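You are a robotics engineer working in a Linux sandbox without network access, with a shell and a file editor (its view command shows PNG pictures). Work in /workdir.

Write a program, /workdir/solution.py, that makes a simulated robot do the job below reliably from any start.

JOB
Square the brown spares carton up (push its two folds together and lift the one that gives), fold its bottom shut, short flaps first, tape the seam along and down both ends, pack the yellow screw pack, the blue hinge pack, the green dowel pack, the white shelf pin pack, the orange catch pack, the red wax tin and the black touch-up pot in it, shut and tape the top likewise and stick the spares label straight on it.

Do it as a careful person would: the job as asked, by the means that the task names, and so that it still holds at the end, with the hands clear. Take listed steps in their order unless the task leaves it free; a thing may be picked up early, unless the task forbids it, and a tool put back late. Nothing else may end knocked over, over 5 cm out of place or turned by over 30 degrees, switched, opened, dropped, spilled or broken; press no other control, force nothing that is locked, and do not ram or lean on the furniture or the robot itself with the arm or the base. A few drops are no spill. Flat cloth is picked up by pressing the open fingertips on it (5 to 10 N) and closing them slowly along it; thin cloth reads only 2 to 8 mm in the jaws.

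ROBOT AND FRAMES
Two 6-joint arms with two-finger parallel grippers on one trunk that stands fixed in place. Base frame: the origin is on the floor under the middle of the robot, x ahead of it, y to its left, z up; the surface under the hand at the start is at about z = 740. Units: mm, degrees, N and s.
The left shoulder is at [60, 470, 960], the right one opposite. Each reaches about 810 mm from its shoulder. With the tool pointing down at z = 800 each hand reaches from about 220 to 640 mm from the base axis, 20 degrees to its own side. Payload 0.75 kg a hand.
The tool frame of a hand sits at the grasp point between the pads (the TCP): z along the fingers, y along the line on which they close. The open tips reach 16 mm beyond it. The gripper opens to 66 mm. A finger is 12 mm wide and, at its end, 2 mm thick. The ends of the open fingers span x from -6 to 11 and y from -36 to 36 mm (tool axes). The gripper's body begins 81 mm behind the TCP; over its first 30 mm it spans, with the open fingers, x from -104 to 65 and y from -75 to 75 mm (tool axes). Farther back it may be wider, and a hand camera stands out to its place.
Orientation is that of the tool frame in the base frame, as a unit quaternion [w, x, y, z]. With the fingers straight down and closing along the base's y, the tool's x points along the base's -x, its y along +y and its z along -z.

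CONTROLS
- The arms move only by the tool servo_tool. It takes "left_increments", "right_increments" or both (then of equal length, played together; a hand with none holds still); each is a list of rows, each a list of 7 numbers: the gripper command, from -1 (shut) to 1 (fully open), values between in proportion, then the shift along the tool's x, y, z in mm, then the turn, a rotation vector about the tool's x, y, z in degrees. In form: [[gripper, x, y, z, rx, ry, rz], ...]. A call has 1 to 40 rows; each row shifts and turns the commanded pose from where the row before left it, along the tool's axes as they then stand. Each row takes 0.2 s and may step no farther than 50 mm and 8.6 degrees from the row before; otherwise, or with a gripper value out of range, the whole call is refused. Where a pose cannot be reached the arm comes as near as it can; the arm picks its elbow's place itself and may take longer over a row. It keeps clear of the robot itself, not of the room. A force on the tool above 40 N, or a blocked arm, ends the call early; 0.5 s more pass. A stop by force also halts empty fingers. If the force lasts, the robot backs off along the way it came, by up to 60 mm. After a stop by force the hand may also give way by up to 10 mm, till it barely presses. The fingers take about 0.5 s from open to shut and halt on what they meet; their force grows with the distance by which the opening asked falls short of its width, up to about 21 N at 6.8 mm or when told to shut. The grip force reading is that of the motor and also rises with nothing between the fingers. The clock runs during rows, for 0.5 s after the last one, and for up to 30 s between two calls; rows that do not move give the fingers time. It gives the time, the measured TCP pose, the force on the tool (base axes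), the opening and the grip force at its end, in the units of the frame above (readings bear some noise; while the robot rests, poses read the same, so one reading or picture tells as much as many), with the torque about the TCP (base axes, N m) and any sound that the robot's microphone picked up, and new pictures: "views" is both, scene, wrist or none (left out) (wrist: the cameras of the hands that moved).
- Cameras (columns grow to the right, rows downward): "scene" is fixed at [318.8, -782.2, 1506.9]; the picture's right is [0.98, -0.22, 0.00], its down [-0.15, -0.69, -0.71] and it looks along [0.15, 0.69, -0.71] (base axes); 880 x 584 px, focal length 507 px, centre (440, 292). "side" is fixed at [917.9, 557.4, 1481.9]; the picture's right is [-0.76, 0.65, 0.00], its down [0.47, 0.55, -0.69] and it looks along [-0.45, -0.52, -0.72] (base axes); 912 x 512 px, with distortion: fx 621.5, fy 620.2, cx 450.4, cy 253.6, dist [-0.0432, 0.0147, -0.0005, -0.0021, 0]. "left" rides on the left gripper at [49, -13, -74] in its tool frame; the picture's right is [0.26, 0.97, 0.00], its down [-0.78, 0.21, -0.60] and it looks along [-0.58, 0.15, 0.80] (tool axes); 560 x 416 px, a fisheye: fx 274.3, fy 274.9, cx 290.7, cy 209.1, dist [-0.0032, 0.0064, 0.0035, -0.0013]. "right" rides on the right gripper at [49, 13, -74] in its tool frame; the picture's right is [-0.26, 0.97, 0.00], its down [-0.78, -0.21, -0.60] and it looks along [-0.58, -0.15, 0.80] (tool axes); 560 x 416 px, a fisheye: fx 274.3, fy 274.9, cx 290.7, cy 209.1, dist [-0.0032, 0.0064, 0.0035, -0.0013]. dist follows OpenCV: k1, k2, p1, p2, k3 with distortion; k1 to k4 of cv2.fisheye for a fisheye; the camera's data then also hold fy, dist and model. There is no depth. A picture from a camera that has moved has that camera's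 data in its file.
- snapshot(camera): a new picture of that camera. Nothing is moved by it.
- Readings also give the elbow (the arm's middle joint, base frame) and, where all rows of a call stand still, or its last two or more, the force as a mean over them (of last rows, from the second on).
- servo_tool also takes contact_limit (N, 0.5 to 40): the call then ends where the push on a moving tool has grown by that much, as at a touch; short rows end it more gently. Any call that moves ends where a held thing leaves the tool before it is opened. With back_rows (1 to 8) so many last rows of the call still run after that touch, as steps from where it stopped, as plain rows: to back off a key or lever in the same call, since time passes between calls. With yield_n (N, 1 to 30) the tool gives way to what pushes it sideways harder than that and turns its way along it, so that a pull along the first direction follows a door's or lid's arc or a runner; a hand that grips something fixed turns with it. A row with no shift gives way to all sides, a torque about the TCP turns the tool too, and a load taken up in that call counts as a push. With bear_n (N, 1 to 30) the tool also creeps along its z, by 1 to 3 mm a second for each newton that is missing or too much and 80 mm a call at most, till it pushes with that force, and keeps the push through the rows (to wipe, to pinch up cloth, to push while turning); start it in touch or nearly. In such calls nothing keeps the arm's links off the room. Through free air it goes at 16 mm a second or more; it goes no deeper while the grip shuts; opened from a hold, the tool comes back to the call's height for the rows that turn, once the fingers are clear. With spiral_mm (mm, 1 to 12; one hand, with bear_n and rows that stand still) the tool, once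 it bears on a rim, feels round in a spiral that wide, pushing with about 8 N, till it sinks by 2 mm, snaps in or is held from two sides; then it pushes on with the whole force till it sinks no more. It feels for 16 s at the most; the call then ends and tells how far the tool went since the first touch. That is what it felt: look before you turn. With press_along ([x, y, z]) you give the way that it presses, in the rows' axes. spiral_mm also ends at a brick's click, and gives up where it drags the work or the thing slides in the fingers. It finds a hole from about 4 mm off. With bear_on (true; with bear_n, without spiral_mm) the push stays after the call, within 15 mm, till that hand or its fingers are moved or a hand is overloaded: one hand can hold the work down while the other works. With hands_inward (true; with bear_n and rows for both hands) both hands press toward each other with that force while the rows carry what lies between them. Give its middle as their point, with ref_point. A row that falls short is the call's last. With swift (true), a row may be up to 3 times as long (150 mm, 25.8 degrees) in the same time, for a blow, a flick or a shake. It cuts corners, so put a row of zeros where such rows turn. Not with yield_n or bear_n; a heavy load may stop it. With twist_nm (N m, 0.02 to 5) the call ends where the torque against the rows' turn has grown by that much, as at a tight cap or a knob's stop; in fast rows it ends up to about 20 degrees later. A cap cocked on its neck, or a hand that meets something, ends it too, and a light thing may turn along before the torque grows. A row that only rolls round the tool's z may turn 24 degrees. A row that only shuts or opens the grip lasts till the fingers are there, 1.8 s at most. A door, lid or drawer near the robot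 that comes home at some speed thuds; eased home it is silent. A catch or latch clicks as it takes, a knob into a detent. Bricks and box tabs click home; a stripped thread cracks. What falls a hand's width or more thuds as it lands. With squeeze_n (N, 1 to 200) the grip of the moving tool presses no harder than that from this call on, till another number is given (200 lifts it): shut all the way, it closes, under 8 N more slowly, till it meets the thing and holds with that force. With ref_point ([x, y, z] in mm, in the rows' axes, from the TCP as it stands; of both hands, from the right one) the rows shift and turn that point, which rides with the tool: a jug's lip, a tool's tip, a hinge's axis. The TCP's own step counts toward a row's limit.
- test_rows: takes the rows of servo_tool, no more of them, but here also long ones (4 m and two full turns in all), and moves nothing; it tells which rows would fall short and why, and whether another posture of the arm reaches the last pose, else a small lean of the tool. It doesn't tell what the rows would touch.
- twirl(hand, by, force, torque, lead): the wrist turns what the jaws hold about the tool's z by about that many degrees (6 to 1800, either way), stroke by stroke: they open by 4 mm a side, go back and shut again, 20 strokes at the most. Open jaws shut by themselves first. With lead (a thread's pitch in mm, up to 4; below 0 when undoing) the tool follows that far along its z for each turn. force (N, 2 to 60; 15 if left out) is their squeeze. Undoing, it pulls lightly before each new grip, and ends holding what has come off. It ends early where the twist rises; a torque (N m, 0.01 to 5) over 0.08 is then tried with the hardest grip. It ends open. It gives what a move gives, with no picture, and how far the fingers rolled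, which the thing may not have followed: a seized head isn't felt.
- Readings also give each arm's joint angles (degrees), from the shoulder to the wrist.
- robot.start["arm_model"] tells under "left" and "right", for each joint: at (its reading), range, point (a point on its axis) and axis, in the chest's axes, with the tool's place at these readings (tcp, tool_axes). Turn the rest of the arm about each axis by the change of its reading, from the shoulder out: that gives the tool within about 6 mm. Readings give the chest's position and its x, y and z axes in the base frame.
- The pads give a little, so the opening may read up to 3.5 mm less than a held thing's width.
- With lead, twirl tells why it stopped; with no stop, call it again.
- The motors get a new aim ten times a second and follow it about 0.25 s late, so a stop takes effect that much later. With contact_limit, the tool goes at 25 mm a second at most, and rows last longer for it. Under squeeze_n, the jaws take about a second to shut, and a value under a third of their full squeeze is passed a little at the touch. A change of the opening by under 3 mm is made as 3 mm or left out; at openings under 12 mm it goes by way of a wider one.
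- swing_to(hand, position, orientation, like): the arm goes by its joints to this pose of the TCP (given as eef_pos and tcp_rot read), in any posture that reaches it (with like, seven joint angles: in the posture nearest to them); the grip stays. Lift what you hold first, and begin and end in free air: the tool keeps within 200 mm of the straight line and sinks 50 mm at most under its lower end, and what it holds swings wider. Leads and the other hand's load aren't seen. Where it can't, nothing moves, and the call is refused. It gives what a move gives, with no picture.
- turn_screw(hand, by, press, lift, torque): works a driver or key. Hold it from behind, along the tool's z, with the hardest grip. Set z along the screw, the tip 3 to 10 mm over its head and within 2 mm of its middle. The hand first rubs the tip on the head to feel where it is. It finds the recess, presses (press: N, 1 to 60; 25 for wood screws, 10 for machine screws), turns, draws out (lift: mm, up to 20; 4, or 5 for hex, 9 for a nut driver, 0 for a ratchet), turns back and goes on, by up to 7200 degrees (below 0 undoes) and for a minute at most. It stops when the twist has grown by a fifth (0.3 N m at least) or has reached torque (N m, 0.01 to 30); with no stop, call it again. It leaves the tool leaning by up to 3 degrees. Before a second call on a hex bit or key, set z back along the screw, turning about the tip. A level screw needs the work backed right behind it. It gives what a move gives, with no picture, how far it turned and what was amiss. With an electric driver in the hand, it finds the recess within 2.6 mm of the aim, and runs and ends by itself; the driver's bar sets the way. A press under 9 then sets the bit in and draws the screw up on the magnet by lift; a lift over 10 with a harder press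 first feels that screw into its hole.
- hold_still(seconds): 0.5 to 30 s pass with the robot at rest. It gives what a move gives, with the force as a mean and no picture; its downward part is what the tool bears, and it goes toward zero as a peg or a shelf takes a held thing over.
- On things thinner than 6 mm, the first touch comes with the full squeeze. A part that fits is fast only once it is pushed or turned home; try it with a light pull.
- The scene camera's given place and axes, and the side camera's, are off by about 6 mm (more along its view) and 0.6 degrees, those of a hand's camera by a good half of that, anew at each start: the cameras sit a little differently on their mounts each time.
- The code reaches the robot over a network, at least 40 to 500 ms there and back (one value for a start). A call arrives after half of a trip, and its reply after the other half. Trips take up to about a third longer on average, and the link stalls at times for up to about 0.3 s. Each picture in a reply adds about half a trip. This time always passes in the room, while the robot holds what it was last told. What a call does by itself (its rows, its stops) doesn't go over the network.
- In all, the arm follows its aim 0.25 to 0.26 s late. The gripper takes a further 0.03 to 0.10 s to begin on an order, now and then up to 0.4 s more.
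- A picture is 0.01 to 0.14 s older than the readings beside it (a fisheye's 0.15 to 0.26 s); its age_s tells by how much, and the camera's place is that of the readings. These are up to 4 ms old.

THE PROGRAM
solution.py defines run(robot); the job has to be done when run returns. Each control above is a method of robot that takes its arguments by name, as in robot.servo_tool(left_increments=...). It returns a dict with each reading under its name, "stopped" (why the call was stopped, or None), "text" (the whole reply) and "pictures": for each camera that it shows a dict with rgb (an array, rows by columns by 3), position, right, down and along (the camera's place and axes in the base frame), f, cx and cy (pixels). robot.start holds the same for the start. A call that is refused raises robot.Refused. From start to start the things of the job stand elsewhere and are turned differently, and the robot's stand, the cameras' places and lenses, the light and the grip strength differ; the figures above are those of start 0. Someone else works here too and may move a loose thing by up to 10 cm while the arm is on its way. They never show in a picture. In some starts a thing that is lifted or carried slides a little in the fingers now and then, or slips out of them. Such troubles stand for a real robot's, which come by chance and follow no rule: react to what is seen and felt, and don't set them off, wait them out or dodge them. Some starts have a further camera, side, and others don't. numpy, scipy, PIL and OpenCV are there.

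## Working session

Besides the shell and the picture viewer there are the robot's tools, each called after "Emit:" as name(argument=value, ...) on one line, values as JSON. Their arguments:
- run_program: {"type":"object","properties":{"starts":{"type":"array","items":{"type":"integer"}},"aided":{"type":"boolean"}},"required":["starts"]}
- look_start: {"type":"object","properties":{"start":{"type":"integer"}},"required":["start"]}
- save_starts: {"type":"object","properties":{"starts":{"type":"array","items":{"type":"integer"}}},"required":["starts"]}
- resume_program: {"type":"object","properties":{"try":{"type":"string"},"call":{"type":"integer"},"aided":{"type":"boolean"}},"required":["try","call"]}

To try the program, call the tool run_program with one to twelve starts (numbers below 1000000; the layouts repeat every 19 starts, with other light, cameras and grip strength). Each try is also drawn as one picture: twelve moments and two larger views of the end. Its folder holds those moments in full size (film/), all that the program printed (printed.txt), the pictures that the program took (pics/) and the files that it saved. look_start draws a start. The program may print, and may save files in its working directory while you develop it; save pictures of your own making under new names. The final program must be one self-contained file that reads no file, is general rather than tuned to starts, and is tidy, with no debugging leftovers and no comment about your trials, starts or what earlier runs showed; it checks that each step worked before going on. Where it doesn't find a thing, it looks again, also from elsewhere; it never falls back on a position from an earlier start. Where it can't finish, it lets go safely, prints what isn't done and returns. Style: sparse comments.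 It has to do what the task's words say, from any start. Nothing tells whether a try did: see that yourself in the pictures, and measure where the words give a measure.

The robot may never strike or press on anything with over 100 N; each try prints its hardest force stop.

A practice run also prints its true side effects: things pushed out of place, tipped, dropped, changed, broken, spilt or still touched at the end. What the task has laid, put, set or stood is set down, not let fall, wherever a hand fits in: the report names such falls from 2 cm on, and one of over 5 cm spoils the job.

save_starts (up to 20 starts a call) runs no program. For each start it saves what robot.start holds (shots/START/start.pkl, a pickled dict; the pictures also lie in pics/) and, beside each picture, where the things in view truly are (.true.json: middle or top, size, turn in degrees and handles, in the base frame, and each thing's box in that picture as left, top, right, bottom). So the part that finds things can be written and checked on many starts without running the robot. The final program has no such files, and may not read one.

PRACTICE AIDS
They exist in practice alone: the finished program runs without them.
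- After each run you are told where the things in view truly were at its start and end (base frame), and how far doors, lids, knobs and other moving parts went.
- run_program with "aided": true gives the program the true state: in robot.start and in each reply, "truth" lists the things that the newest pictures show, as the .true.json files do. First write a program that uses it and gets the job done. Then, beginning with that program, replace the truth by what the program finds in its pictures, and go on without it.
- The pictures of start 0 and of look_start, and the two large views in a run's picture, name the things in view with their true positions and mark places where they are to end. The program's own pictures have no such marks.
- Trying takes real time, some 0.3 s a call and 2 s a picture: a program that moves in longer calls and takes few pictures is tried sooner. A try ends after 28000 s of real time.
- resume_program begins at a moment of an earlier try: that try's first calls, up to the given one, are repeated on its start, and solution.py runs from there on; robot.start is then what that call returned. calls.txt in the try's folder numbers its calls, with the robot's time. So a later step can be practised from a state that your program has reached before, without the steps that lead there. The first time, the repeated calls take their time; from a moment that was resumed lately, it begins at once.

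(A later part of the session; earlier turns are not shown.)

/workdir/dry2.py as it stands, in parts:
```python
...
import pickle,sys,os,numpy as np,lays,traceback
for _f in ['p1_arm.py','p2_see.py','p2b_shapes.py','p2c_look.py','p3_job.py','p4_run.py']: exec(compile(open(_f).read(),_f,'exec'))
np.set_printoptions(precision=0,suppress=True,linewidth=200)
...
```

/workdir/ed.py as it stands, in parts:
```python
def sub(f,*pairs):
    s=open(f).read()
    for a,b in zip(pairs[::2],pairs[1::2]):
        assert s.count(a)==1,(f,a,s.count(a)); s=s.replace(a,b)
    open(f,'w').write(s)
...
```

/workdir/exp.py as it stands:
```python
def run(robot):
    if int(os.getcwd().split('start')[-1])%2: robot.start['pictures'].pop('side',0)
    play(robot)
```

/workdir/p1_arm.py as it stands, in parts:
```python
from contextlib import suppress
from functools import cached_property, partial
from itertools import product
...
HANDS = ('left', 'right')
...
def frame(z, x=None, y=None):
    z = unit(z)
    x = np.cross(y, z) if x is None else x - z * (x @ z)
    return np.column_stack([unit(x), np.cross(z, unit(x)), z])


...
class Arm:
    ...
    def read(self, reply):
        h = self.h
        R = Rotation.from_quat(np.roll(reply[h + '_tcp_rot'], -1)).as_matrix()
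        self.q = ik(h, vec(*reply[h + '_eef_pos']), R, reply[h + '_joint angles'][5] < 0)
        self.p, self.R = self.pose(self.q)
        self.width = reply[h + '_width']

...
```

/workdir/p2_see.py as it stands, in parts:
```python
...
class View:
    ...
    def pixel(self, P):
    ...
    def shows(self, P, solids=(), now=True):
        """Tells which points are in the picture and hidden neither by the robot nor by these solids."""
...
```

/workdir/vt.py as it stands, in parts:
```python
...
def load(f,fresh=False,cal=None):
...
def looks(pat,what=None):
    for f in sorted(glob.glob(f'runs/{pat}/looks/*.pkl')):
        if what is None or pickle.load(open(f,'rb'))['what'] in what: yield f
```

View /workdir/v/a.png

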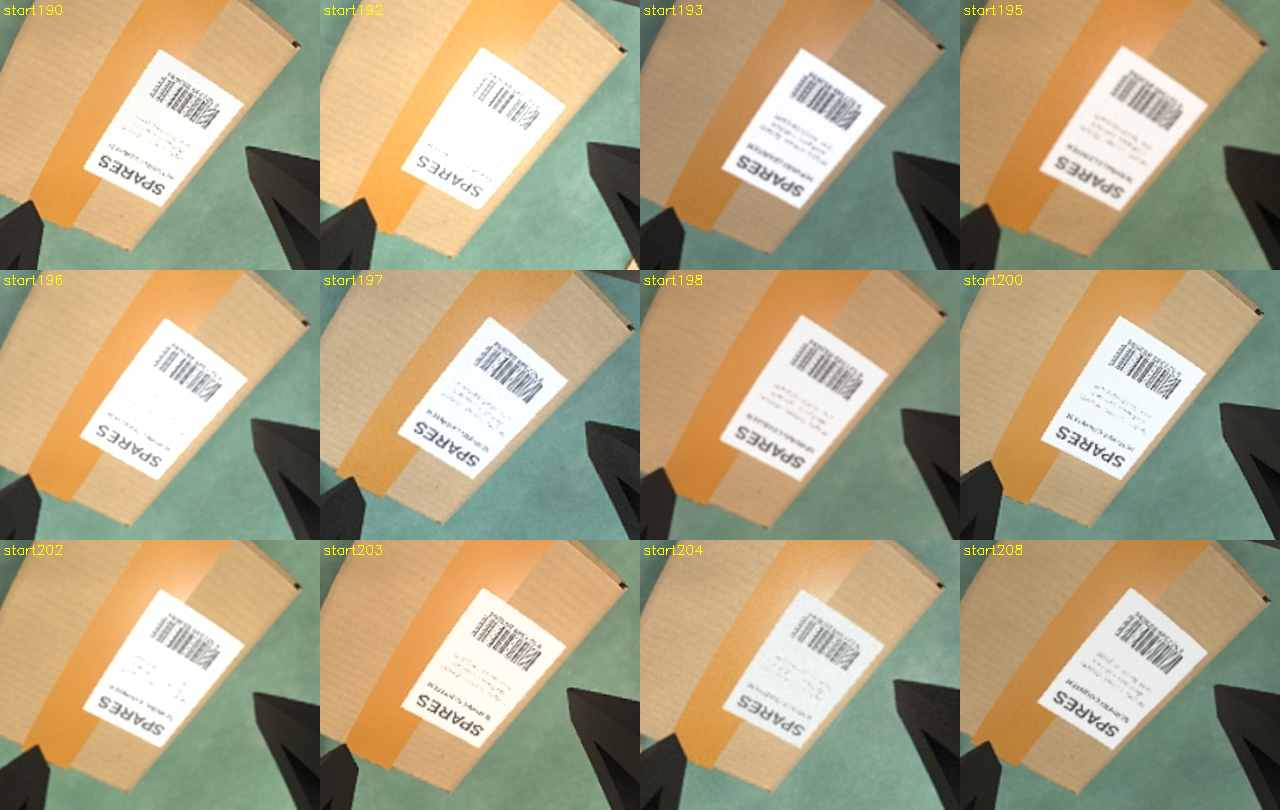

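```bash
cd /workdir; export OMP_NUM_THREADS=1; python - <<'E'
exec(open('vt.py').read())
best=[]
for f in list(looks('079_start19[0268]',['tour','spares','carton','black touch-up pot','yellow screw pack','orange catch pack'])):
    bot,views,d=load(f)
    for i,v in enumerate(views):
        if v.name not in HANDS: continue
        P=np.array([[760,y,z] for y in (20,280) for z in (760,930)],float)
        if v.shows(P).all():
            u=v.pixel(P); best.append((cv2.contourArea(cv2.convexHull(u.astype(np.float32))),f,i))
best.sort(reverse=True); print(best[:3]); ims=[]
for _,f,i in best[:2]:
    v=load(f)[1][i]; ims.append(cv2.resize(v.rgb[...,::-1],None,fx=1.15,fy=1.15,interpolation=cv2.INTER_CUBIC))
cv2.imwrite('v/a.png',np.hstack(ims))
E
```

```text
[(7091.120689814212, 'runs/079_start190/looks/043.pkl', 0), (6806.530847744434, 'runs/079_start190/looks/001.pkl', 2), (6740.2165037764935, 'runs/079_start192/looks/001.pkl', 2)]
```

View /workdir/v/a.png

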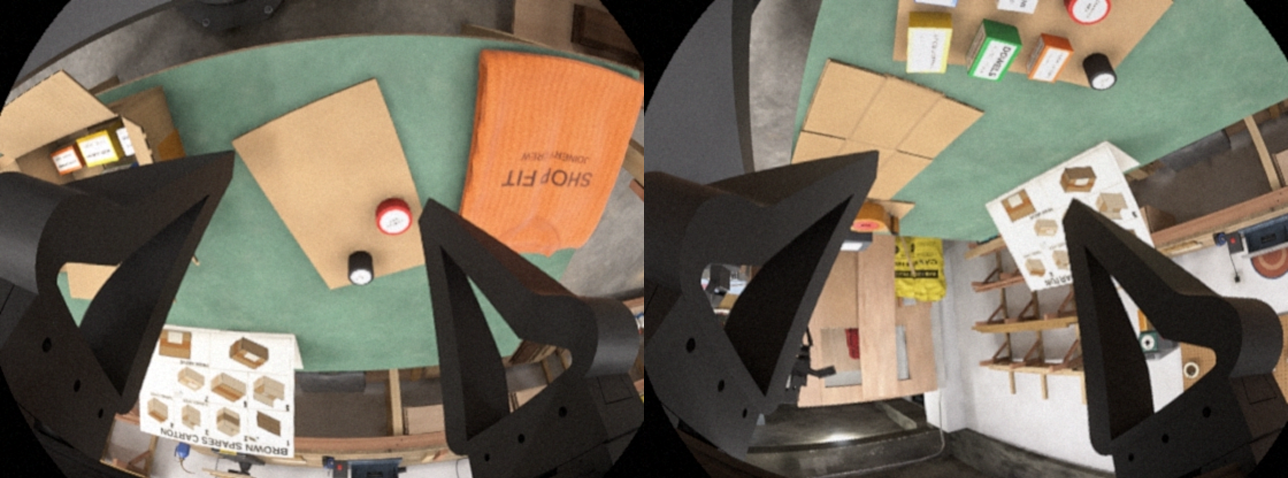

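```bash
cd /workdir && export OMP_NUM_THREADS=1; python - <<'E'
exec(open('vt.py').read())
v=load('runs/079_start190/looks/043.pkl')[1][0]
a=cv2.resize(v.rgb[275:405,110:275][::-1,::-1,::-1].copy(),None,fx=4.2,fy=4.2,interpolation=cv2.INTER_LANCZOS4)
v=load('runs/079_start190/looks/001.pkl')[1][2]
b=cv2.resize(v.rgb[115:245,290:455][::-1,::-1,::-1].copy(),None,fx=4.2,fy=4.2,interpolation=cv2.INTER_LANCZOS4)
cv2.imwrite('v/a.png',np.hstack([a,b]))
E
```

```text
(no output)
```

View /workdir/v/a.png

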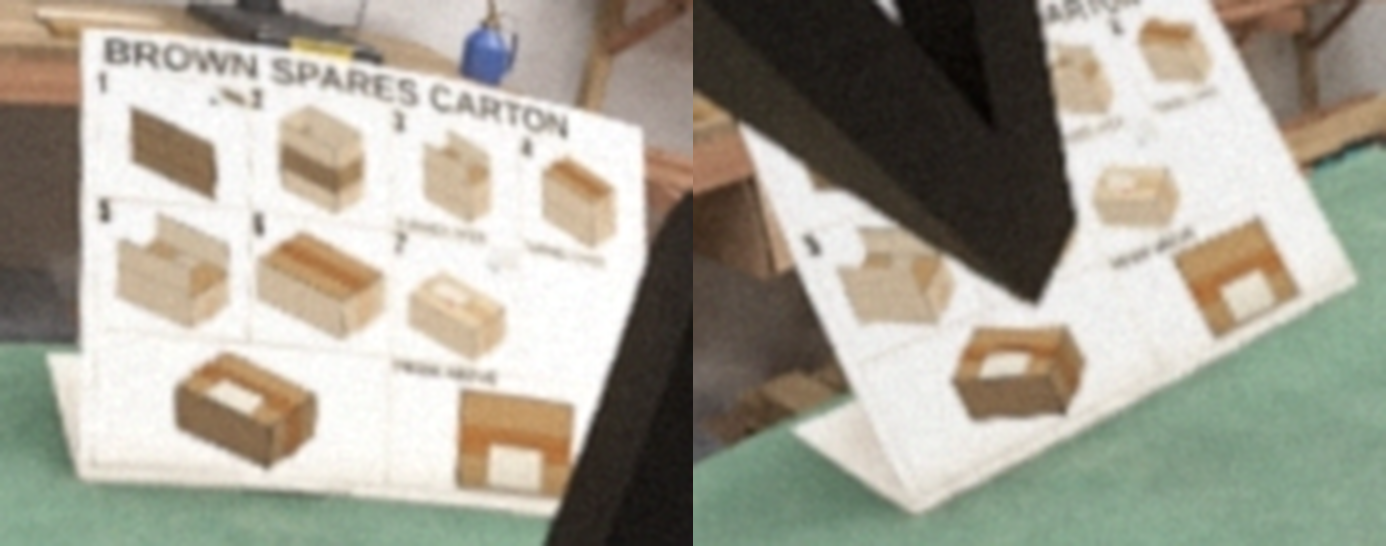

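```bash
cd /workdir && cat > build.py <<'E'
import sys,re
final=len(sys.argv)>1
parts=['p1_arm.py','p2_see.py','p2b_shapes.py','p2c_look.py','p3_job.py','p4_run.py']+([] if final else ['devrun.py','exp.py'])
s='\n\n'.join(open(p).read() for p in parts)
if final: s=re.sub('\n{4,}','\n\n\n',''.join(l for l in s.splitlines(True) if 'DBG' not in l))
open('solution.py','w').write(s)
E
python - <<'E'
from ed import *
sub('p1_arm.py','from contextlib import suppress\n','''"""Squares, tapes, packs, shuts and labels the spares carton.

The cameras and joints are first calibrated on the table top; things are then found by fitting their shapes to the pictures.
Units are mm, degrees and N, in the base frame.
"""
from contextlib import suppress
''')
E
python build.py final && python -m py_compile solution.py && wc solution.py && grep -n -i -E "DBG|truth|open\(|pickle|import os|trial|start [0-9]|debug|todo" solution.py; awk 'length>150' solution.py | wc -l; python -m pyflakes solution.py 2>&1 | head
python - <<'E'
import ast,re
s=open('/workdir/solution.py').read(); t=ast.parse(s)
names=[n.name for n in ast.walk(t) if isinstance(n,(ast.FunctionDef,ast.ClassDef))]+[x.id for n in t.body if isinstance(n,ast.Assign) for y in n.targets for x in ast.walk(y) if isinstance(x,ast.Name)]
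print('unused:',[n for n in set(names) if len(re.findall(r'\b'+n+r'\b',s))<2])
import builtins,symtable
top={x.get_name() for x in symtable.symtable(s,'s','exec').get_symbols()}
def walk(tb):
    for c in tb.get_children():
        for y in c.get_symbols():
            if y.is_global() and y.get_name() not in top and not hasattr(builtins,y.get_name()): print('undefined',c.get_name(),y.get_name())
            if y.is_local() and y.is_assigned() and not y.is_referenced() and y.get_name()!='_' and c.get_type()=='function' and not any(y.get_name() in g.get_identifiers() for g in c.get_children()): print('unreferenced',c.get_name(),y.get_name())
        walk(c)
walk(symtable.symtable(s,'s','exec'))
E
grep -n "#" solution.py | grep -v -- "-----" | cut -c1-190
```

```text
 1591 11004 76974 solution.py
0
python3.13: No module named pyflakes
unused: ['run']
unreferenced send i
unreferenced go way
unreferenced go at
unreferenced colour h
unreferenced colour s
unreferenced colour v
unreferenced calibrate likeness
unreferenced balance table
unreferenced around turn
unreferenced around tilt
unreferenced taped a
unreferenced pinch R
unreferenced take_gun back
unreferenced room tips
99:GIVE = vec(0.78, 0.27, 0.24, 0.9, 0.8, 1.5)  # degrees a joint yields per N m
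100:DRAG = vec(0.2, 0.48, 0.42, 0.05, 0.05, 0.35)  # degrees it trails by friction
323:# ranges of hue, saturation and brightness, once the table has been balanced to its own colour
649:LONG, WIDE, HIGH_WALL, FLAP, CARD = 122.0, 87.0, 101.0, 87.0, 3.5  # half sizes between mid-planes; wall, flap, thickness
650:RIM = {'bottom': TABLE + 186.5, 'top': TABLE + 103}  # height of the long flaps' creases with that end up
652:# size, and the size of the white label on top
765:# poses of the left hand for the calibration (position, azimuth, lean, roll); the right hand mirrors them
1160:ROLLER, GUN_MASS_AT, GUN_WEIGHT = vec(235, -31, 0), vec(120, 8, -3), 4.5  # from the middle of the handle
1161:SPLAY = 38  # angle between the fingers and the handle while the gun hangs
1308:# place in the carton, low things where the short flaps dip in; lean of the hand; grip off the middle
1408:WORK, TAPING = vec(482, 45, -90), vec(358, -125, -29)  # about where the hands reach best for squaring and for taping
```

```bash
cd /workdir && cp solution.py old/solution_final_a.py && python -c "
import random; random.seed(5); L=list(range(19)); random.shuffle(L); s=[19*random.randrange(100,52000)+l for l in L+L[:5]]; print(s[:12],[x%19 for x in s[:12]]); print(s[12:],[x%19 for x in s[12:]])"
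```

```text
[716551, 312369, 18227, 912347, 271771, 510129, 349922, 228609, 955360, 486833, 200631, 950630] [4, 9, 6, 5, 14, 17, 18, 1, 2, 15, 10, 3]
[91478, 174693, 771337, 770735, 555804, 159668, 166562, 4108, 8521, 262700, 965167, 270213] [12, 7, 13, 0, 16, 11, 8, 4, 9, 6, 5, 14]
```

Emit:
run_program(starts=[716551,312369,18227,912347,271771,510129,349922,228609,955360,486833,200631,950630])

```text
start 716551: the program ran to its end; ended at 1449 s after 612 calls; force stops 0; side effects: none; picture: runs/080_start716551/film.png
truly, at the start (base frame, mm): brown spares carton middle [391.0, 29.0, 742.0], turned -86.0 degrees; yellow screw pack middle [266.0, 234.0, 766.0], turned -78.0 degrees; brown spares carton inside top [346.0, 26.0, 828.0], turned -86.0 degrees; blue hinge pack middle [253.0, 333.0, 762.0], turned -85.0 degrees; green dowel pack middle [346.0, 245.0, 769.0], turned -87.0 degrees; white shelf pin pack middle [333.0, 344.0, 764.0], turned -76.0 degrees; orange catch pack middle [425.0, 255.0, 763.0], turned -80.0 degrees; red wax tin middle [417.0, 355.0, 761.0], turned -82.0 degrees; black touch-up pot middle [504.0, 271.0, 769.0], turned -82.0 degrees; spares label middle [448.0, -476.0, 824.0], turned -82.0 degrees; brown spares carton back bottom flap middle [309.0, -147.0, 752.0], turned to 0.0 degrees (shut 90.0, open 0.0); brown spares carton back wall middle [402.0, -140.0, 752.0], turned to 178.0 degrees (shut 90.0, open 0.0); brown spares carton front bottom flap middle [297.0, 23.0, 742.0], turned to 0.0 degrees (shut 90.0, open 0.0); brown spares carton left bottom flap middle [299.0, 58.0, 749.0], turned to 0.0 degrees (shut 90.0, open 0.0); brown spares carton left wall middle [389.0, 64.0, 749.0], turned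 to 2.0 degrees (shut 90.0, open 0.0); brown spares carton back top flap middle [496.0, -134.0, 752.0], turned to 0.0 degrees (shut 90.0, open 0.0)
truly, at the end (base frame, mm): brown spares carton middle [400.0, -35.0, 792.0], turned -28.0 degrees; spares label middle [378.0, -76.0, 845.0], turned -118.0 degrees; label feeder middle [474.0, -472.0, 786.0], turned -82.0 degrees; spares board middle [379.0, 300.0, 744.0], turned -82.0 degrees; red carton tape gun middle [438.0, -336.0, 778.0], turned 9.0 degrees; tape gun board middle [443.0, -406.0, 744.0], turned -82.0 degrees; brown spares carton back top flap middle [339.0, -151.0, 843.0], turned to 90.1 degrees (shut 90.0, open 0.0); brown spares carton back wall middle [319.0, -189.0, 792.0], turned to 90.2 degrees (shut 90.0, open 0.0); brown spares carton right top flap middle [429.0, -149.0, 839.0], turned to 90.0 degrees (shut 90.0, open 0.0); orange work shirt middle [373.0, 630.0, 751.0], its own corners (two of the hem, then the upper outer ends) [[530.0, 676.0, 748.0], [530.0, 584.0, 750.0], [428.0, 530.0, 750.0], [428.0, 731.0, 750.0]], the middle of its top edge [556.0, 630.0, 742.0], 29% lying open; brown spares carton right wall middle [467.0, -169.0, 792.0], turned to 89.8 degrees (shut 90.0, open 0.0); brown spares carton left top flap middle [290.0, -75.0, 839.0], turned to 90.0 degrees (shut 90.0, open 0.0); brown spares carton front top flap middle [380.0, -73.0, 843.0], turned to 90.2 degrees (shut 90.0, open 0.0)
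truly, parts that move: brown spares carton back bottom flap turns from 90 (shut) to 0 (open) degrees: 0 at the start, -1.5 to 90.3 on the way, 90 at the end; brown spares carton back wall turns from 90 (shut) to 0 (open) degrees: 178 at the start, 45 to 178 on the way, 90.2 at the end; brown spares carton front bottom flap turns from 90 (shut) to 0 (open) degrees: 0 at the start, -3.8 to 90.3 on the way, 90 at the end; brown spares carton left bottom flap turns from 90 (shut) to 0 (open) degrees: 0 at the start, 0 to 140.7 on the way, 89.7 at the end; brown spares carton left wall turns from 90 (shut) to 0 (open) degrees: 2 at the start, 2 to 92.1 on the way, 89.8 at the end; brown spares carton back top flap turns from 90 (shut) to 0 (open) degrees: 0 at the start, -91.1 to 90.3 on the way, 90.1 at the end; brown spares carton left top flap turns from 90 (shut) to 0 (open) degrees: 0 at the start, -87.1 to 135.3 on the way, 90 at the end; brown spares carton front top flap turns from 90 (shut) to 0 (open) degrees: 0 at the start, -94 to 90.3 on the way, 90.2 at the end

start 312369: the program ran to its end; ended at 1456 s after 617 calls; force stops 0; side effects: none; picture: runs/080_start312369/film.png
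truly, at the start (base frame, mm): brown spares carton middle [413.0, 24.0, 742.0], turned -76.0 degrees; yellow screw pack middle [526.0, 333.0, 766.0], turned 85.0 degrees; brown spares carton inside top [369.0, 13.0, 828.0], turned -76.0 degrees; blue hinge pack middle [511.0, 235.0, 762.0], turned 78.0 degrees; green dowel pack middle [447.0, 346.0, 769.0], turned 76.0 degrees; white shelf pin pack middle [432.0, 247.0, 764.0], turned 87.0 degrees; orange catch pack middle [368.0, 359.0, 763.0], turned 83.0 degrees; red wax tin middle [348.0, 261.0, 761.0], turned 81.0 degrees; black touch-up pot middle [289.0, 366.0, 769.0], turned 81.0 degrees; spares label middle [417.0, -545.0, 824.0], turned -90.0 degrees; brown spares carton front bottom flap middle [322.0, 1.0, 742.0], turned to 0.0 degrees (shut 90.0, open 0.0); brown spares carton left bottom flap middle [317.0, 36.0, 749.0], turned to 0.0 degrees (shut 90.0, open 0.0); brown spares carton back bottom flap middle [362.0, -164.0, 752.0], turned to 0.0 degrees (shut 90.0, open 0.0); brown spares carton left wall middle [404.0, 58.0, 749.0], turned to 2.0 degrees (shut 90.0, open 0.0); brown spares carton back wall middle [454.0, -141.0, 752.0], turned to 178.0 degrees (shut 90.0, open 0.0); brown spares carton right bottom flap middle [375.0, -197.0, 745.0], turned to -0.0 degrees (shut 90.0, open 0.0)
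truly, at the end (base frame, mm): brown spares carton middle [397.0, -56.0, 792.0], turned -30.0 degrees; spares label middle [372.0, -98.0, 845.0], turned -121.0 degrees; red carton tape gun middle [422.0, -408.0, 778.0], turned 2.0 degrees; label feeder middle [443.0, -545.0, 786.0], turned -90.0 degrees; spares board middle [400.0, 303.0, 744.0], turned 81.0 degrees; tape gun board middle [422.0, -475.0, 744.0], turned -90.0 degrees; brown spares carton back top flap middle [331.0, -168.0, 843.0], turned to 90.1 degrees (shut 90.0, open 0.0); brown spares carton back wall middle [309.0, -206.0, 792.0], turned to 89.9 degrees (shut 90.0, open 0.0); orange work shirt middle [373.0, 580.0, 751.0], its own corners (two of the hem, then the upper outer ends) [[530.0, 626.0, 748.0], [530.0, 534.0, 750.0], [428.0, 480.0, 750.0], [428.0, 681.0, 750.0]], the middle of its top edge [556.0, 580.0, 742.0], 29% lying open; brown spares carton right top flap middle [421.0, -170.0, 839.0], turned to 89.9 degrees (shut 90.0, open 0.0); brown spares carton right wall middle [459.0, -192.0, 792.0], turned to 90.1 degrees (shut 90.0, open 0.0); brown spares carton left top flap middle [285.0, -91.0, 839.0], turned to 89.9 degrees (shut 90.0, open 0.0); brown spares carton front top flap middle [376.0, -93.0, 843.0], turned to 90.2 degrees (shut 90.0, open 0.0)
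truly, parts that move: brown spares carton front bottom flap turns from 90 (shut) to 0 (open) degrees: 0 at the start, -0.9 to 90.3 on the way, 90 at the end; brown spares carton left bottom flap turns from 90 (shut) to 0 (open) degrees: 0 at the start, -0.4 to 140.2 on the way, 89.7 at the end; brown spares carton back bottom flap turns from 90 (shut) to 0 (open) degrees: 0 at the start, -0.6 to 90.3 on the way, 90 at the end; brown spares carton left wall turns from 90 (shut) to 0 (open) degrees: 2 at the start, 2 to 93.4 on the way, 90.1 at the end; brown spares carton back wall turns from 90 (shut) to 0 (open) degrees: 178 at the start, 45 to 178 on the way, 89.9 at the end; brown spares carton right bottom flap turns from 90 (shut) to 0 (open) degrees: -0 at the start, -0.3 to 140.4 on the way, 89.7 at the end; brown spares carton left top flap turns from 90 (shut) to 0 (open) degrees: 0 at the start, -86.9 to 135.3 on the way, 89.9 at the end; brown spares carton front top flap turns from 90 (shut) to 0 (open) degrees: 0 at the start, -89.7 to 90.3 on the way, 90.2 at the end

start 18227: the program ran to its end; ended at 1624 s after 700 calls; force stops 0; side effects: none; picture: runs/080_start18227/film.png
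truly, at the start (base frame, mm): brown spares carton middle [445.0, 27.0, 742.0], turned -110.0 degrees; yellow screw pack middle [334.0, 265.0, 766.0], turned -88.0 degrees; brown spares carton inside top [403.0, 42.0, 828.0], turned -110.0 degrees; blue hinge pack middle [336.0, 365.0, 762.0], turned -95.0 degrees; green dowel pack middle [414.0, 263.0, 769.0], turned -97.0 degrees; white shelf pin pack middle [416.0, 363.0, 764.0], turned -86.0 degrees; orange catch pack middle [494.0, 261.0, 763.0], turned -90.0 degrees; red wax tin middle [501.0, 360.0, 761.0], turned -92.0 degrees; black touch-up pot middle [574.0, 263.0, 769.0], turned -92.0 degrees; spares label middle [465.0, -494.0, 824.0], turned -93.0 degrees; brown spares carton back bottom flap middle [299.0, -101.0, 752.0], turned to 0.0 degrees (shut 90.0, open 0.0); spares board middle [455.0, 312.0, 744.0], turned -92.0 degrees; brown spares carton right bottom flap middle [290.0, -136.0, 745.0], turned to -0.0 degrees (shut 90.0, open 0.0); brown spares carton back wall middle [387.0, -133.0, 752.0], turned to 178.0 degrees (shut 90.0, open 0.0); brown spares carton front bottom flap middle [356.0, 59.0, 742.0], turned to 0.0 degrees (shut 90.0, open 0.0); brown spares carton right wall middle [375.0, -166.0, 745.0], turned to 2.0 degrees (shut 90.0, open 0.0)
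truly, at the end (base frame, mm): brown spares carton middle [399.0, -55.0, 792.0], turned -28.0 degrees; spares label middle [377.0, -95.0, 845.0], turned -118.0 degrees; label feeder middle [491.0, -495.0, 786.0], turned -93.0 degrees; brown spares carton back top flap middle [339.0, -170.0, 843.0], turned to 90.1 degrees (shut 90.0, open 0.0); spares board middle [455.0, 312.0, 744.0], turned -92.0 degrees; brown spares carton back wall middle [319.0, -209.0, 792.0], turned to 90.1 degrees (shut 90.0, open 0.0); red carton tape gun middle [483.0, -358.0, 778.0], turned -3.0 degrees; tape gun board middle [474.0, -424.0, 744.0], turned -93.0 degrees; brown spares carton right top flap middle [429.0, -168.0, 839.0], turned to 90.0 degrees (shut 90.0, open 0.0); orange work shirt middle [423.0, 630.0, 751.0], its own corners (two of the hem, then the upper outer ends) [[581.0, 675.0, 748.0], [581.0, 583.0, 750.0], [478.0, 530.0, 750.0], [478.0, 731.0, 750.0]], the middle of its top edge [606.0, 630.0, 742.0], 29% lying open; brown spares carton left top flap middle [290.0, -95.0, 839.0], turned to 90.0 degrees (shut 90.0, open 0.0); brown spares carton front top flap middle [379.0, -93.0, 843.0], turned to 90.2 degrees (shut 90.0, open 0.0)
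truly, parts that move: brown spares carton back bottom flap turns from 90 (shut) to 0 (open) degrees: 0 at the start, -0.8 to 90.3 on the way, 90 at the end; brown spares carton right bottom flap turns from 90 (shut) to 0 (open) degrees: -0 at the start, -0.7 to 140.4 on the way, 89.7 at the end; brown spares carton back wall turns from 90 (shut) to 0 (open) degrees: 178 at the start, 46.7 to 178 on the way, 90.1 at the end; brown spares carton front bottom flap turns from 90 (shut) to 0 (open) degrees: 0 at the start, -0.1 to 90.3 on the way, 90 at the end; brown spares carton right wall turns from 90 (shut) to 0 (open) degrees: 2 at the start, 2 to 133.4 on the way, 89.9 at the end; brown spares carton left bottom flap turns from 90 (shut) to 0 (open) degrees: 0 at the start, -1.4 to 140.6 on the way, 89.7 at the end; brown spares carton left wall turns from 90 (shut) to 0 (open) degrees: 2 at the start, 2 to 92.1 on the way, 89.9 at the end; brown spares carton left top flap turns from 90 (shut) to 0 (open) degrees: 0 at the start, -87.7 to 135.2 on the way, 90 at the end
Trouble: stopped in row 11 (right hand): the held thing left the tool; the commanded pose is now the measured one.
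Trouble: stopped in row 10 (left hand): the held thing left the tool; the commanded pose is now the measured one.

start 912347: the program ran to its end; ended at 1679 s after 642 calls; force stops 0; side effects: none; picture: runs/080_start912347/film.png
truly, at the start (base frame, mm): brown spares carton middle [437.0, 70.0, 742.0], turned -101.0 degrees; yellow screw pack middle [362.0, 311.0, 766.0], turned -96.0 degrees; brown spares carton inside top [393.0, 79.0, 828.0], turned -101.0 degrees; blue hinge pack middle [379.0, 410.0, 762.0], turned -103.0 degrees; green dowel pack middle [441.0, 297.0, 769.0], turned -105.0 degrees; white shelf pin pack middle [458.0, 396.0, 764.0], turned -94.0 degrees; orange catch pack middle [520.0, 284.0, 763.0], turned -98.0 degrees; red wax tin middle [542.0, 381.0, 761.0], turned -100.0 degrees; black touch-up pot middle [600.0, 275.0, 769.0], turned -100.0 degrees; spares label middle [464.0, -509.0, 824.0], turned -86.0 degrees; brown spares carton back bottom flap middle [312.0, -78.0, 752.0], turned to 0.0 degrees (shut 90.0, open 0.0); brown spares carton back wall middle [404.0, -96.0, 752.0], turned to 178.0 degrees (shut 90.0, open 0.0); brown spares carton front bottom flap middle [345.0, 88.0, 742.0], turned to 0.0 degrees (shut 90.0, open 0.0); brown spares carton right bottom flap middle [309.0, -113.0, 745.0], turned to -0.0 degrees (shut 90.0, open 0.0); brown spares carton left bottom flap middle [355.0, 122.0, 749.0], turned to 0.0 degrees (shut 90.0, open 0.0); brown spares carton right wall middle [397.0, -131.0, 745.0], turned to 2.0 degrees (shut 90.0, open 0.0)
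truly, at the end (base frame, mm): brown spares carton middle [398.0, -53.0, 792.0], turned -28.0 degrees; spares label middle [375.0, -95.0, 845.0], turned -118.0 degrees; label feeder middle [490.0, -507.0, 786.0], turned -86.0 degrees; brown spares carton back top flap middle [337.0, -169.0, 843.0], turned to 90.1 degrees (shut 90.0, open 0.0); red carton tape gun middle [470.0, -370.0, 778.0], turned 5.0 degrees; brown spares carton back wall middle [317.0, -207.0, 792.0], turned to 90.1 degrees (shut 90.0, open 0.0); tape gun board middle [464.0, -438.0, 744.0], turned -86.0 degrees; spares board middle [489.0, 340.0, 744.0], turned -100.0 degrees; brown spares carton right top flap middle [427.0, -167.0, 839.0], turned to 90.0 degrees (shut 90.0, open 0.0); orange work shirt middle [423.0, 630.0, 751.0], its own corners (two of the hem, then the upper outer ends) [[581.0, 675.0, 748.0], [581.0, 583.0, 750.0], [478.0, 530.0, 750.0], [478.0, 731.0, 750.0]], the middle of its top edge [606.0, 630.0, 742.0], 29% lying open; brown spares carton right wall middle [465.0, -187.0, 792.0], turned to 89.9 degrees (shut 90.0, open 0.0); brown spares carton left top flap middle [288.0, -93.0, 839.0], turned to 90.0 degrees (shut 90.0, open 0.0); brown spares carton front top flap middle [378.0, -91.0, 843.0], turned to 90.2 degrees (shut 90.0, open 0.0)
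truly, parts that move: brown spares carton back bottom flap turns from 90 (shut) to 0 (open) degrees: 0 at the start, -0.9 to 90.3 on the way, 90 at the end; brown spares carton back wall turns from 90 (shut) to 0 (open) degrees: 178 at the start, 45 to 178 on the way, 90.1 at the end; brown spares carton front bottom flap turns from 90 (shut) to 0 (open) degrees: 0 at the start, -1 to 90.3 on the way, 90 at the end; brown spares carton right bottom flap turns from 90 (shut) to 0 (open) degrees: -0 at the start, -0 to 140.5 on the way, 89.7 at the end; brown spares carton left bottom flap turns from 90 (shut) to 0 (open) degrees: 0 at the start, 0 to 140.8 on the way, 89.7 at the end; brown spares carton right wall turns from 90 (shut) to 0 (open) degrees: 2 at the start, 2 to 135 on the way, 89.9 at the end; brown spares carton left wall turns from 90 (shut) to 0 (open) degrees: 2 at the start, 2 to 93.5 on the way, 89.9 at the end; brown spares carton left top flap turns from 90 (shut) to 0 (open) degrees: 0 at the start, -87 to 135.3 on the way, 90 at the end
Trouble: the orange catch pack seems to have moved.

start 271771: the program ran to its end; ended at 1563 s after 615 calls; force stops 0; side effects: none; picture: runs/080_start271771/film.png
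truly, at the start (base frame, mm): brown spares carton middle [401.0, 42.0, 742.0], turned -78.0 degrees; yellow screw pack middle [306.0, 320.0, 766.0], turned -92.0 degrees; brown spares carton inside top [357.0, 33.0, 828.0], turned -78.0 degrees; blue hinge pack middle [316.0, 419.0, 762.0], turned -99.0 degrees; green dowel pack middle [385.0, 312.0, 769.0], turned -101.0 degrees; white shelf pin pack middle [395.0, 412.0, 764.0], turned -90.0 degrees; orange catch pack middle [465.0, 304.0, 763.0], turned -94.0 degrees; red wax tin middle [480.0, 403.0, 761.0], turned -96.0 degrees; black touch-up pot middle [545.0, 301.0, 769.0], turned -96.0 degrees; spares label middle [420.0, -474.0, 824.0], turned -82.0 degrees; spares board middle [430.0, 358.0, 744.0], turned -96.0 degrees; brown spares carton left bottom flap middle [306.0, 58.0, 749.0], turned to 0.0 degrees (shut 90.0, open 0.0); brown spares carton front bottom flap middle [309.0, 23.0, 742.0], turned to 0.0 degrees (shut 90.0, open 0.0); brown spares carton left wall middle [394.0, 76.0, 749.0], turned to 2.0 degrees (shut 90.0, open 0.0); brown spares carton back bottom flap middle [343.0, -144.0, 752.0], turned to 0.0 degrees (shut 90.0, open 0.0); brown spares carton back wall middle [435.0, -125.0, 752.0], turned to 178.0 degrees (shut 90.0, open 0.0)
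truly, at the end (base frame, mm): brown spares carton middle [396.0, -32.0, 792.0], turned -28.0 degrees; spares label middle [374.0, -74.0, 845.0], turned -119.0 degrees; label feeder middle [446.0, -471.0, 786.0], turned -82.0 degrees; red carton tape gun middle [408.0, -336.0, 778.0], turned 9.0 degrees; spares board middle [430.0, 358.0, 744.0], turned -96.0 degrees; tape gun board middle [415.0, -404.0, 744.0], turned -82.0 degrees; brown spares carton back top flap middle [335.0, -147.0, 843.0], turned to 90.1 degrees (shut 90.0, open 0.0); brown spares carton back wall middle [314.0, -185.0, 792.0], turned to 90.2 degrees (shut 90.0, open 0.0); brown spares carton right top flap middle [424.0, -146.0, 839.0], turned to 90.0 degrees (shut 90.0, open 0.0); orange work shirt middle [373.0, 630.0, 751.0], its own corners (two of the hem, then the upper outer ends) [[531.0, 675.0, 748.0], [531.0, 583.0, 750.0], [428.0, 530.0, 750.0], [428.0, 731.0, 750.0]], the middle of its top edge [556.0, 630.0, 742.0], 29% lying open; brown spares carton right wall middle [462.0, -167.0, 792.0], turned to 89.8 degrees (shut 90.0, open 0.0); brown spares carton left top flap middle [286.0, -71.0, 839.0], turned to 90.0 degrees (shut 90.0, open 0.0); brown spares carton front top flap middle [376.0, -70.0, 843.0], turned to 90.2 degrees (shut 90.0, open 0.0)
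truly, parts that move: brown spares carton left bottom flap turns from 90 (shut) to 0 (open) degrees: 0 at the start, -0.1 to 140.6 on the way, 89.7 at the end; brown spares carton front bottom flap turns from 90 (shut) to 0 (open) degrees: 0 at the start, -0.5 to 90.3 on the way, 90 at the end; brown spares carton left wall turns from 90 (shut) to 0 (open) degrees: 2 at the start, 2 to 93.5 on the way, 89.8 at the end; brown spares carton back bottom flap turns from 90 (shut) to 0 (open) degrees: 0 at the start, -1 to 90.3 on the way, 90 at the end; brown spares carton back wall turns from 90 (shut) to 0 (open) degrees: 178 at the start, 45 to 178 on the way, 90.2 at the end; brown spares carton left top flap turns from 90 (shut) to 0 (open) degrees: 0 at the start, -85.6 to 135.2 on the way, 90 at the end; brown spares carton front top flap turns from 90 (shut) to 0 (open) degrees: 0 at the start, -87.9 to 90.3 on the way, 90.2 at the end; brown spares carton back top flap turns from 90 (shut) to 0 (open) degrees: 0 at the start, -91.7 to 90.3 on the way, 90.1 at the end

start 510129: the program ran to its end; ended at 1634 s after 625 calls; force stops 0; side effects: none; picture: runs/080_start510129/film.png
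truly, at the start (base frame, mm): brown spares carton middle [403.0, 53.0, 742.0], turned -87.0 degrees; yellow screw pack middle [340.0, 250.0, 766.0], turned -86.0 degrees; brown spares carton inside top [358.0, 50.0, 828.0], turned -87.0 degrees; blue hinge pack middle [340.0, 350.0, 762.0], turned -93.0 degrees; green dowel pack middle [420.0, 250.0, 769.0], turned -95.0 degrees; white shelf pin pack middle [420.0, 350.0, 764.0], turned -84.0 degrees; orange catch pack middle [500.0, 250.0, 763.0], turned -88.0 degrees; red wax tin middle [505.0, 350.0, 761.0], turned -90.0 degrees; black touch-up pot middle [580.0, 255.0, 769.0], turned -90.0 degrees; spares label middle [435.0, -500.0, 824.0], turned -97.0 degrees; brown spares carton back bottom flap middle [317.0, -122.0, 752.0], turned to 0.0 degrees (shut 90.0, open 0.0); brown spares carton front bottom flap middle [309.0, 48.0, 742.0], turned to 0.0 degrees (shut 90.0, open 0.0); brown spares carton back wall middle [411.0, -117.0, 752.0], turned to 178.0 degrees (shut 90.0, open 0.0); brown spares carton left bottom flap middle [312.0, 83.0, 749.0], turned to 0.0 degrees (shut 90.0, open 0.0); brown spares carton left wall middle [401.0, 88.0, 749.0], turned to 2.0 degrees (shut 90.0, open 0.0); brown spares carton back top flap middle [505.0, -113.0, 752.0], turned to 0.0 degrees (shut 90.0, open 0.0)
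truly, at the end (base frame, mm): brown spares carton middle [395.0, -53.0, 792.0], turned -28.0 degrees; spares label middle [373.0, -99.0, 845.0], turned -119.0 degrees; label feeder middle [461.0, -503.0, 786.0], turned -97.0 degrees; red carton tape gun middle [463.0, -367.0, 778.0], turned -6.0 degrees; tape gun board middle [448.0, -431.0, 744.0], turned -97.0 degrees; brown spares carton back top flap middle [334.0, -169.0, 843.0], turned to 90.1 degrees (shut 90.0, open 0.0); spares board middle [460.0, 300.0, 744.0], turned -90.0 degrees; brown spares carton back wall middle [314.0, -207.0, 792.0], turned to 90.2 degrees (shut 90.0, open 0.0); orange work shirt middle [423.0, 630.0, 751.0], its own corners (two of the hem, then the upper outer ends) [[580.0, 676.0, 748.0], [580.0, 584.0, 750.0], [478.0, 530.0, 750.0], [478.0, 731.0, 750.0]], the middle of its top edge [606.0, 630.0, 742.0], 29% lying open; brown spares carton left top flap middle [285.0, -93.0, 839.0], turned to 89.9 degrees (shut 90.0, open 0.0); brown spares carton front top flap middle [375.0, -91.0, 843.0], turned to 90.2 degrees (shut 90.0, open 0.0)
truly, parts that move: brown spares carton back bottom flap turns from 90 (shut) to 0 (open) degrees: 0 at the start, -0.7 to 90.3 on the way, 90 at the end; brown spares carton front bottom flap turns from 90 (shut) to 0 (open) degrees: 0 at the start, -1.2 to 90.3 on the way, 90 at the end; brown spares carton back wall turns from 90 (shut) to 0 (open) degrees: 178 at the start, 45 to 178 on the way, 90.2 at the end; brown spares carton left bottom flap turns from 90 (shut) to 0 (open) degrees: 0 at the start, -0.1 to 140.5 on the way, 89.7 at the end; brown spares carton left wall turns from 90 (shut) to 0 (open) degrees: 2 at the start,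 2 to 93.5 on the way, 89.8 at the end; brown spares carton back top flap turns from 90 (shut) to 0 (open) degrees: 0 at the start, -89.6 to 90.3 on the way, 90.1 at the end; brown spares carton left top flap turns from 90 (shut) to 0 (open) degrees: 0 at the start, -87.7 to 135.2 on the way, 89.9 at the end; brown spares carton front top flap turns from 90 (shut) to 0 (open) degrees: 0 at the start, -92.1 to 90.3 on the way, 90.2 at the end

start 349922: the program ran to its end; ended at 1653 s after 622 calls; force stops 0; side effects: none; picture: runs/080_start349922/film.png
truly, at the start (base frame, mm): brown spares carton middle [451.0, 16.0, 742.0], turned -85.0 degrees; yellow screw pack middle [390.0, 250.0, 766.0], turned -86.0 degrees; brown spares carton inside top [406.0, 12.0, 828.0], turned -85.0 degrees; blue hinge pack middle [390.0, 350.0, 762.0], turned -93.0 degrees; green dowel pack middle [470.0, 250.0, 769.0], turned -95.0 degrees; white shelf pin pack middle [470.0, 350.0, 764.0], turned -84.0 degrees; orange catch pack middle [550.0, 250.0, 763.0], turned -88.0 degrees; red wax tin middle [555.0, 350.0, 761.0], turned -90.0 degrees; black touch-up pot middle [630.0, 255.0, 769.0], turned -90.0 degrees; spares label middle [496.0, -496.0, 824.0], turned -86.0 degrees; brown spares carton back bottom flap middle [371.0, -161.0, 752.0], turned to 0.0 degrees (shut 90.0, open 0.0); brown spares carton front bottom flap middle [357.0, 8.0, 742.0], turned to 0.0 degrees (shut 90.0, open 0.0); brown spares carton left bottom flap middle [358.0, 43.0, 749.0], turned to 0.0 degrees (shut 90.0, open 0.0); brown spares carton right bottom flap middle [377.0, -196.0, 745.0], turned to -0.0 degrees (shut 90.0, open 0.0); brown spares carton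 back wall middle [464.0, -154.0, 752.0], turned to 178.0 degrees (shut 90.0, open 0.0); brown spares carton left wall middle [448.0, 51.0, 749.0], turned to 2.0 degrees (shut 90.0, open 0.0)
truly, at the end (base frame, mm): brown spares carton middle [438.0, -59.0, 792.0], turned -32.0 degrees; spares label middle [413.0, -97.0, 845.0], turned -122.0 degrees; brown spares carton back top flap middle [369.0, -169.0, 843.0], turned to 90.1 degrees (shut 90.0, open 0.0); brown spares carton back wall middle [346.0, -206.0, 792.0], turned to 90.2 degrees (shut 90.0, open 0.0); label feeder middle [523.0, -494.0, 786.0], turned -86.0 degrees; red carton tape gun middle [498.0, -358.0, 778.0], turned 5.0 degrees; tape gun board middle [497.0, -426.0, 744.0], turned -86.0 degrees; brown spares carton right top flap middle [459.0, -174.0, 839.0], turned to 90.0 degrees (shut 90.0, open 0.0); spares board middle [510.0, 300.0, 744.0], turned -90.0 degrees; brown spares carton right wall middle [495.0, -197.0, 792.0], turned to 89.8 degrees (shut 90.0, open 0.0); brown spares carton left top flap middle [326.0, -90.0, 839.0], turned to 90.0 degrees (shut 90.0, open 0.0); orange work shirt middle [473.0, 630.0, 751.0], its own corners (two of the hem, then the upper outer ends) [[631.0, 675.0, 748.0], [631.0, 583.0, 750.0], [528.0, 530.0, 750.0], [528.0, 731.0, 750.0]], the middle of its top edge [656.0, 630.0, 742.0], 29% lying open; brown spares carton front top flap middle [415.0, -95.0, 843.0], turned to 90.2 degrees (shut 90.0, open 0.0)
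truly, parts that move: brown spares carton back bottom flap turns from 90 (shut) to 0 (open) degrees: 0 at the start, -0.7 to 90.3 on the way, 90 at the end; brown spares carton front bottom flap turns from 90 (shut) to 0 (open) degrees: 0 at the start, -1.3 to 90.3 on the way, 90 at the end; brown spares carton left bottom flap turns from 90 (shut) to 0 (open) degrees: 0 at the start, -1.4 to 140.6 on the way, 89.7 at the end; brown spares carton right bottom flap turns from 90 (shut) to 0 (open) degrees: -0 at the start, -1 to 140.2 on the way, 89.7 at the end; brown spares carton back wall turns from 90 (shut) to 0 (open) degrees: 178 at the start, 45 to 178 on the way, 90.2 at the end; brown spares carton left wall turns from 90 (shut) to 0 (open) degrees: 2 at the start, 2 to 93.5 on the way, 89.8 at the end; brown spares carton left top flap turns from 90 (shut) to 0 (open) degrees: 0 at the start, -87.2 to 135.2 on the way, 90 at the end; brown spares carton front top flap turns from 90 (shut) to 0 (open) degrees: 0 at the start, -94.4 to 90.3 on the way, 90.2 at the end

start 228609: the program ran to its end; ended at 1498 s after 613 calls; force stops 0; side effects: none; picture: runs/080_start228609/film.png
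truly, at the start (base frame, mm): brown spares carton middle [420.0, 28.0, 742.0], turned -91.0 degrees; yellow screw pack middle [328.0, 248.0, 766.0], turned -92.0 degrees; brown spares carton inside top [375.0, 29.0, 828.0], turned -91.0 degrees; blue hinge pack middle [338.0, 348.0, 762.0], turned -99.0 degrees; green dowel pack middle [407.0, 240.0, 769.0], turned -101.0 degrees; white shelf pin pack middle [417.0, 340.0, 764.0], turned -90.0 degrees; orange catch pack middle [487.0, 232.0, 763.0], turned -94.0 degrees; red wax tin middle [502.0, 331.0, 761.0], turned -96.0 degrees; black touch-up pot middle [567.0, 229.0, 769.0], turned -96.0 degrees; spares label middle [488.0, -485.0, 824.0], turned -97.0 degrees; spares board middle [452.0, 286.0, 744.0], turned -96.0 degrees; brown spares carton left bottom flap middle [331.0, 65.0, 749.0], turned to 0.0 degrees (shut 90.0, open 0.0); brown spares carton left wall middle [421.0, 63.0, 749.0], turned to 2.0 degrees (shut 90.0, open 0.0); brown spares carton back bottom flap middle [322.0, -140.0, 752.0], turned to 0.0 degrees (shut 90.0, open 0.0); brown spares carton front bottom flap middle [326.0, 30.0, 742.0], turned to 0.0 degrees (shut 90.0, open 0.0); brown spares carton back wall middle [416.0, -142.0, 752.0], turned to 178.0 degrees (shut 90.0, open 0.0)
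truly, at the end (base frame, mm): brown spares carton middle [397.0, -30.0, 792.0], turned -27.0 degrees; spares label middle [376.0, -72.0, 845.0], turned -117.0 degrees; label feeder middle [514.0, -488.0, 786.0], turned -97.0 degrees; spares board middle [452.0, 287.0, 744.0], turned -96.0 degrees; brown spares carton back top flap middle [337.0, -146.0, 843.0], turned to 90.1 degrees (shut 90.0, open 0.0); brown spares carton back wall middle [317.0, -184.0, 792.0], turned to 90.2 degrees (shut 90.0, open 0.0); tape gun board middle [502.0, -416.0, 744.0], turned -97.0 degrees; red carton tape gun middle [517.0, -349.0, 778.0], turned -6.0 degrees; brown spares carton right top flap middle [427.0, -143.0, 839.0], turned to 90.0 degrees (shut 90.0, open 0.0); orange work shirt middle [423.0, 630.0, 751.0], its own corners (two of the hem, then the upper outer ends) [[580.0, 676.0, 748.0], [580.0, 584.0, 750.0], [478.0, 530.0, 750.0], [478.0, 731.0, 750.0]], the middle of its top edge [606.0, 630.0, 742.0], 29% lying open; brown spares carton left top flap middle [287.0, -71.0, 839.0], turned to 90.0 degrees (shut 90.0, open 0.0); brown spares carton front top flap middle [377.0, -68.0, 843.0], turned to 90.2 degrees (shut 90.0, open 0.0)
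truly, parts that move: brown spares carton left bottom flap turns from 90 (shut) to 0 (open) degrees: 0 at the start, -0.3 to 140.5 on the way, 89.7 at the end; brown spares carton left wall turns from 90 (shut) to 0 (open) degrees: 2 at the start, 2 to 93.3 on the way, 89.8 at the end; brown spares carton back bottom flap turns from 90 (shut) to 0 (open) degrees: 0 at the start, -1.2 to 90.3 on the way, 90 at the end; brown spares carton front bottom flap turns from 90 (shut) to 0 (open) degrees: 0 at the start, -2.3 to 90.3 on the way, 90 at the end; brown spares carton back wall turns from 90 (shut) to 0 (open) degrees: 178 at the start, 45 to 178 on the way, 90.2 at the end; brown spares carton left top flap turns from 90 (shut) to 0 (open) degrees: 0 at the start, -86.4 to 135.3 on the way, 90 at the end; brown spares carton front top flap turns from 90 (shut) to 0 (open) degrees: 0 at the start, -88.2 to 90.3 on the way, 90.2 at the end; brown spares carton back top flap turns from 90 (shut) to 0 (open) degrees: 0 at the start, -90.1 to 90.3 on the way, 90.1 at the end

start 955360: the program ran to its end; ended at 1415 s after 624 calls; force stops 0; side effects: none; picture: runs/080_start955360/film.png
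truly, at the start (base frame, mm): brown spares carton middle [382.0, 31.0, 742.0], turned -88.0 degrees; yellow screw pack middle [328.0, 252.0, 766.0], turned -93.0 degrees; brown spares carton inside top [337.0, 29.0, 828.0], turned -88.0 degrees; blue hinge pack middle [340.0, 351.0, 762.0], turned -100.0 degrees; green dowel pack middle [407.0, 243.0, 769.0], turned -102.0 degrees; white shelf pin pack middle [419.0, 342.0, 764.0], turned -91.0 degrees; orange catch pack middle [487.0, 233.0, 763.0], turned -95.0 degrees; red wax tin middle [503.0, 332.0, 761.0], turned -97.0 degrees; black touch-up pot middle [567.0, 229.0, 769.0], turned -97.0 degrees; spares label middle [453.0, -473.0, 824.0], turned -89.0 degrees; spares board middle [453.0, 288.0, 744.0], turned -97.0 degrees; brown spares carton back wall middle [388.0, -139.0, 752.0], turned to 178.0 degrees (shut 90.0, open 0.0); brown spares carton back bottom flap middle [294.0, -142.0, 752.0], turned to 0.0 degrees (shut 90.0, open 0.0); brown spares carton right wall middle [389.0, -175.0, 745.0], turned to 2.0 degrees (shut 90.0, open 0.0); brown spares carton front bottom flap middle [288.0, 27.0, 742.0], turned to 0.0 degrees (shut 90.0, open 0.0); brown spares carton right bottom flap middle [299.0, -177.0, 745.0], turned to -0.0 degrees (shut 90.0, open 0.0)
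truly, at the end (base frame, mm): brown spares carton middle [391.0, -31.0, 792.0], turned -27.0 degrees; spares label middle [372.0, -72.0, 845.0], turned -116.0 degrees; label feeder middle [479.0, -472.0, 786.0], turned -89.0 degrees; tape gun board middle [456.0, -403.0, 744.0], turned -89.0 degrees; red carton tape gun middle [460.0, -336.0, 778.0], turned 3.0 degrees; spares board middle [453.0, 290.0, 744.0], turned -96.0 degrees; brown spares carton back top flap middle [333.0, -148.0, 843.0], turned to 90.1 degrees (shut 90.0, open 0.0); brown spares carton back wall middle [313.0, -187.0, 792.0], turned to 90.3 degrees (shut 90.0, open 0.0); brown spares carton right top flap middle [422.0, -144.0, 839.0], turned to 90.0 degrees (shut 90.0, open 0.0); orange work shirt middle [423.0, 630.0, 751.0], its own corners (two of the hem, then the upper outer ends) [[581.0, 675.0, 748.0], [581.0, 583.0, 750.0], [478.0, 530.0, 750.0], [478.0, 731.0, 750.0]], the middle of its top edge [606.0, 630.0, 742.0], 29% lying open; brown spares carton right wall middle [461.0, -164.0, 792.0], turned to 89.7 degrees (shut 90.0, open 0.0); brown spares carton left top flap middle [282.0, -74.0, 839.0], turned to 90.0 degrees (shut 90.0, open 0.0); brown spares carton front top flap middle [371.0, -70.0, 843.0], turned to 90.2 degrees (shut 90.0, open 0.0)
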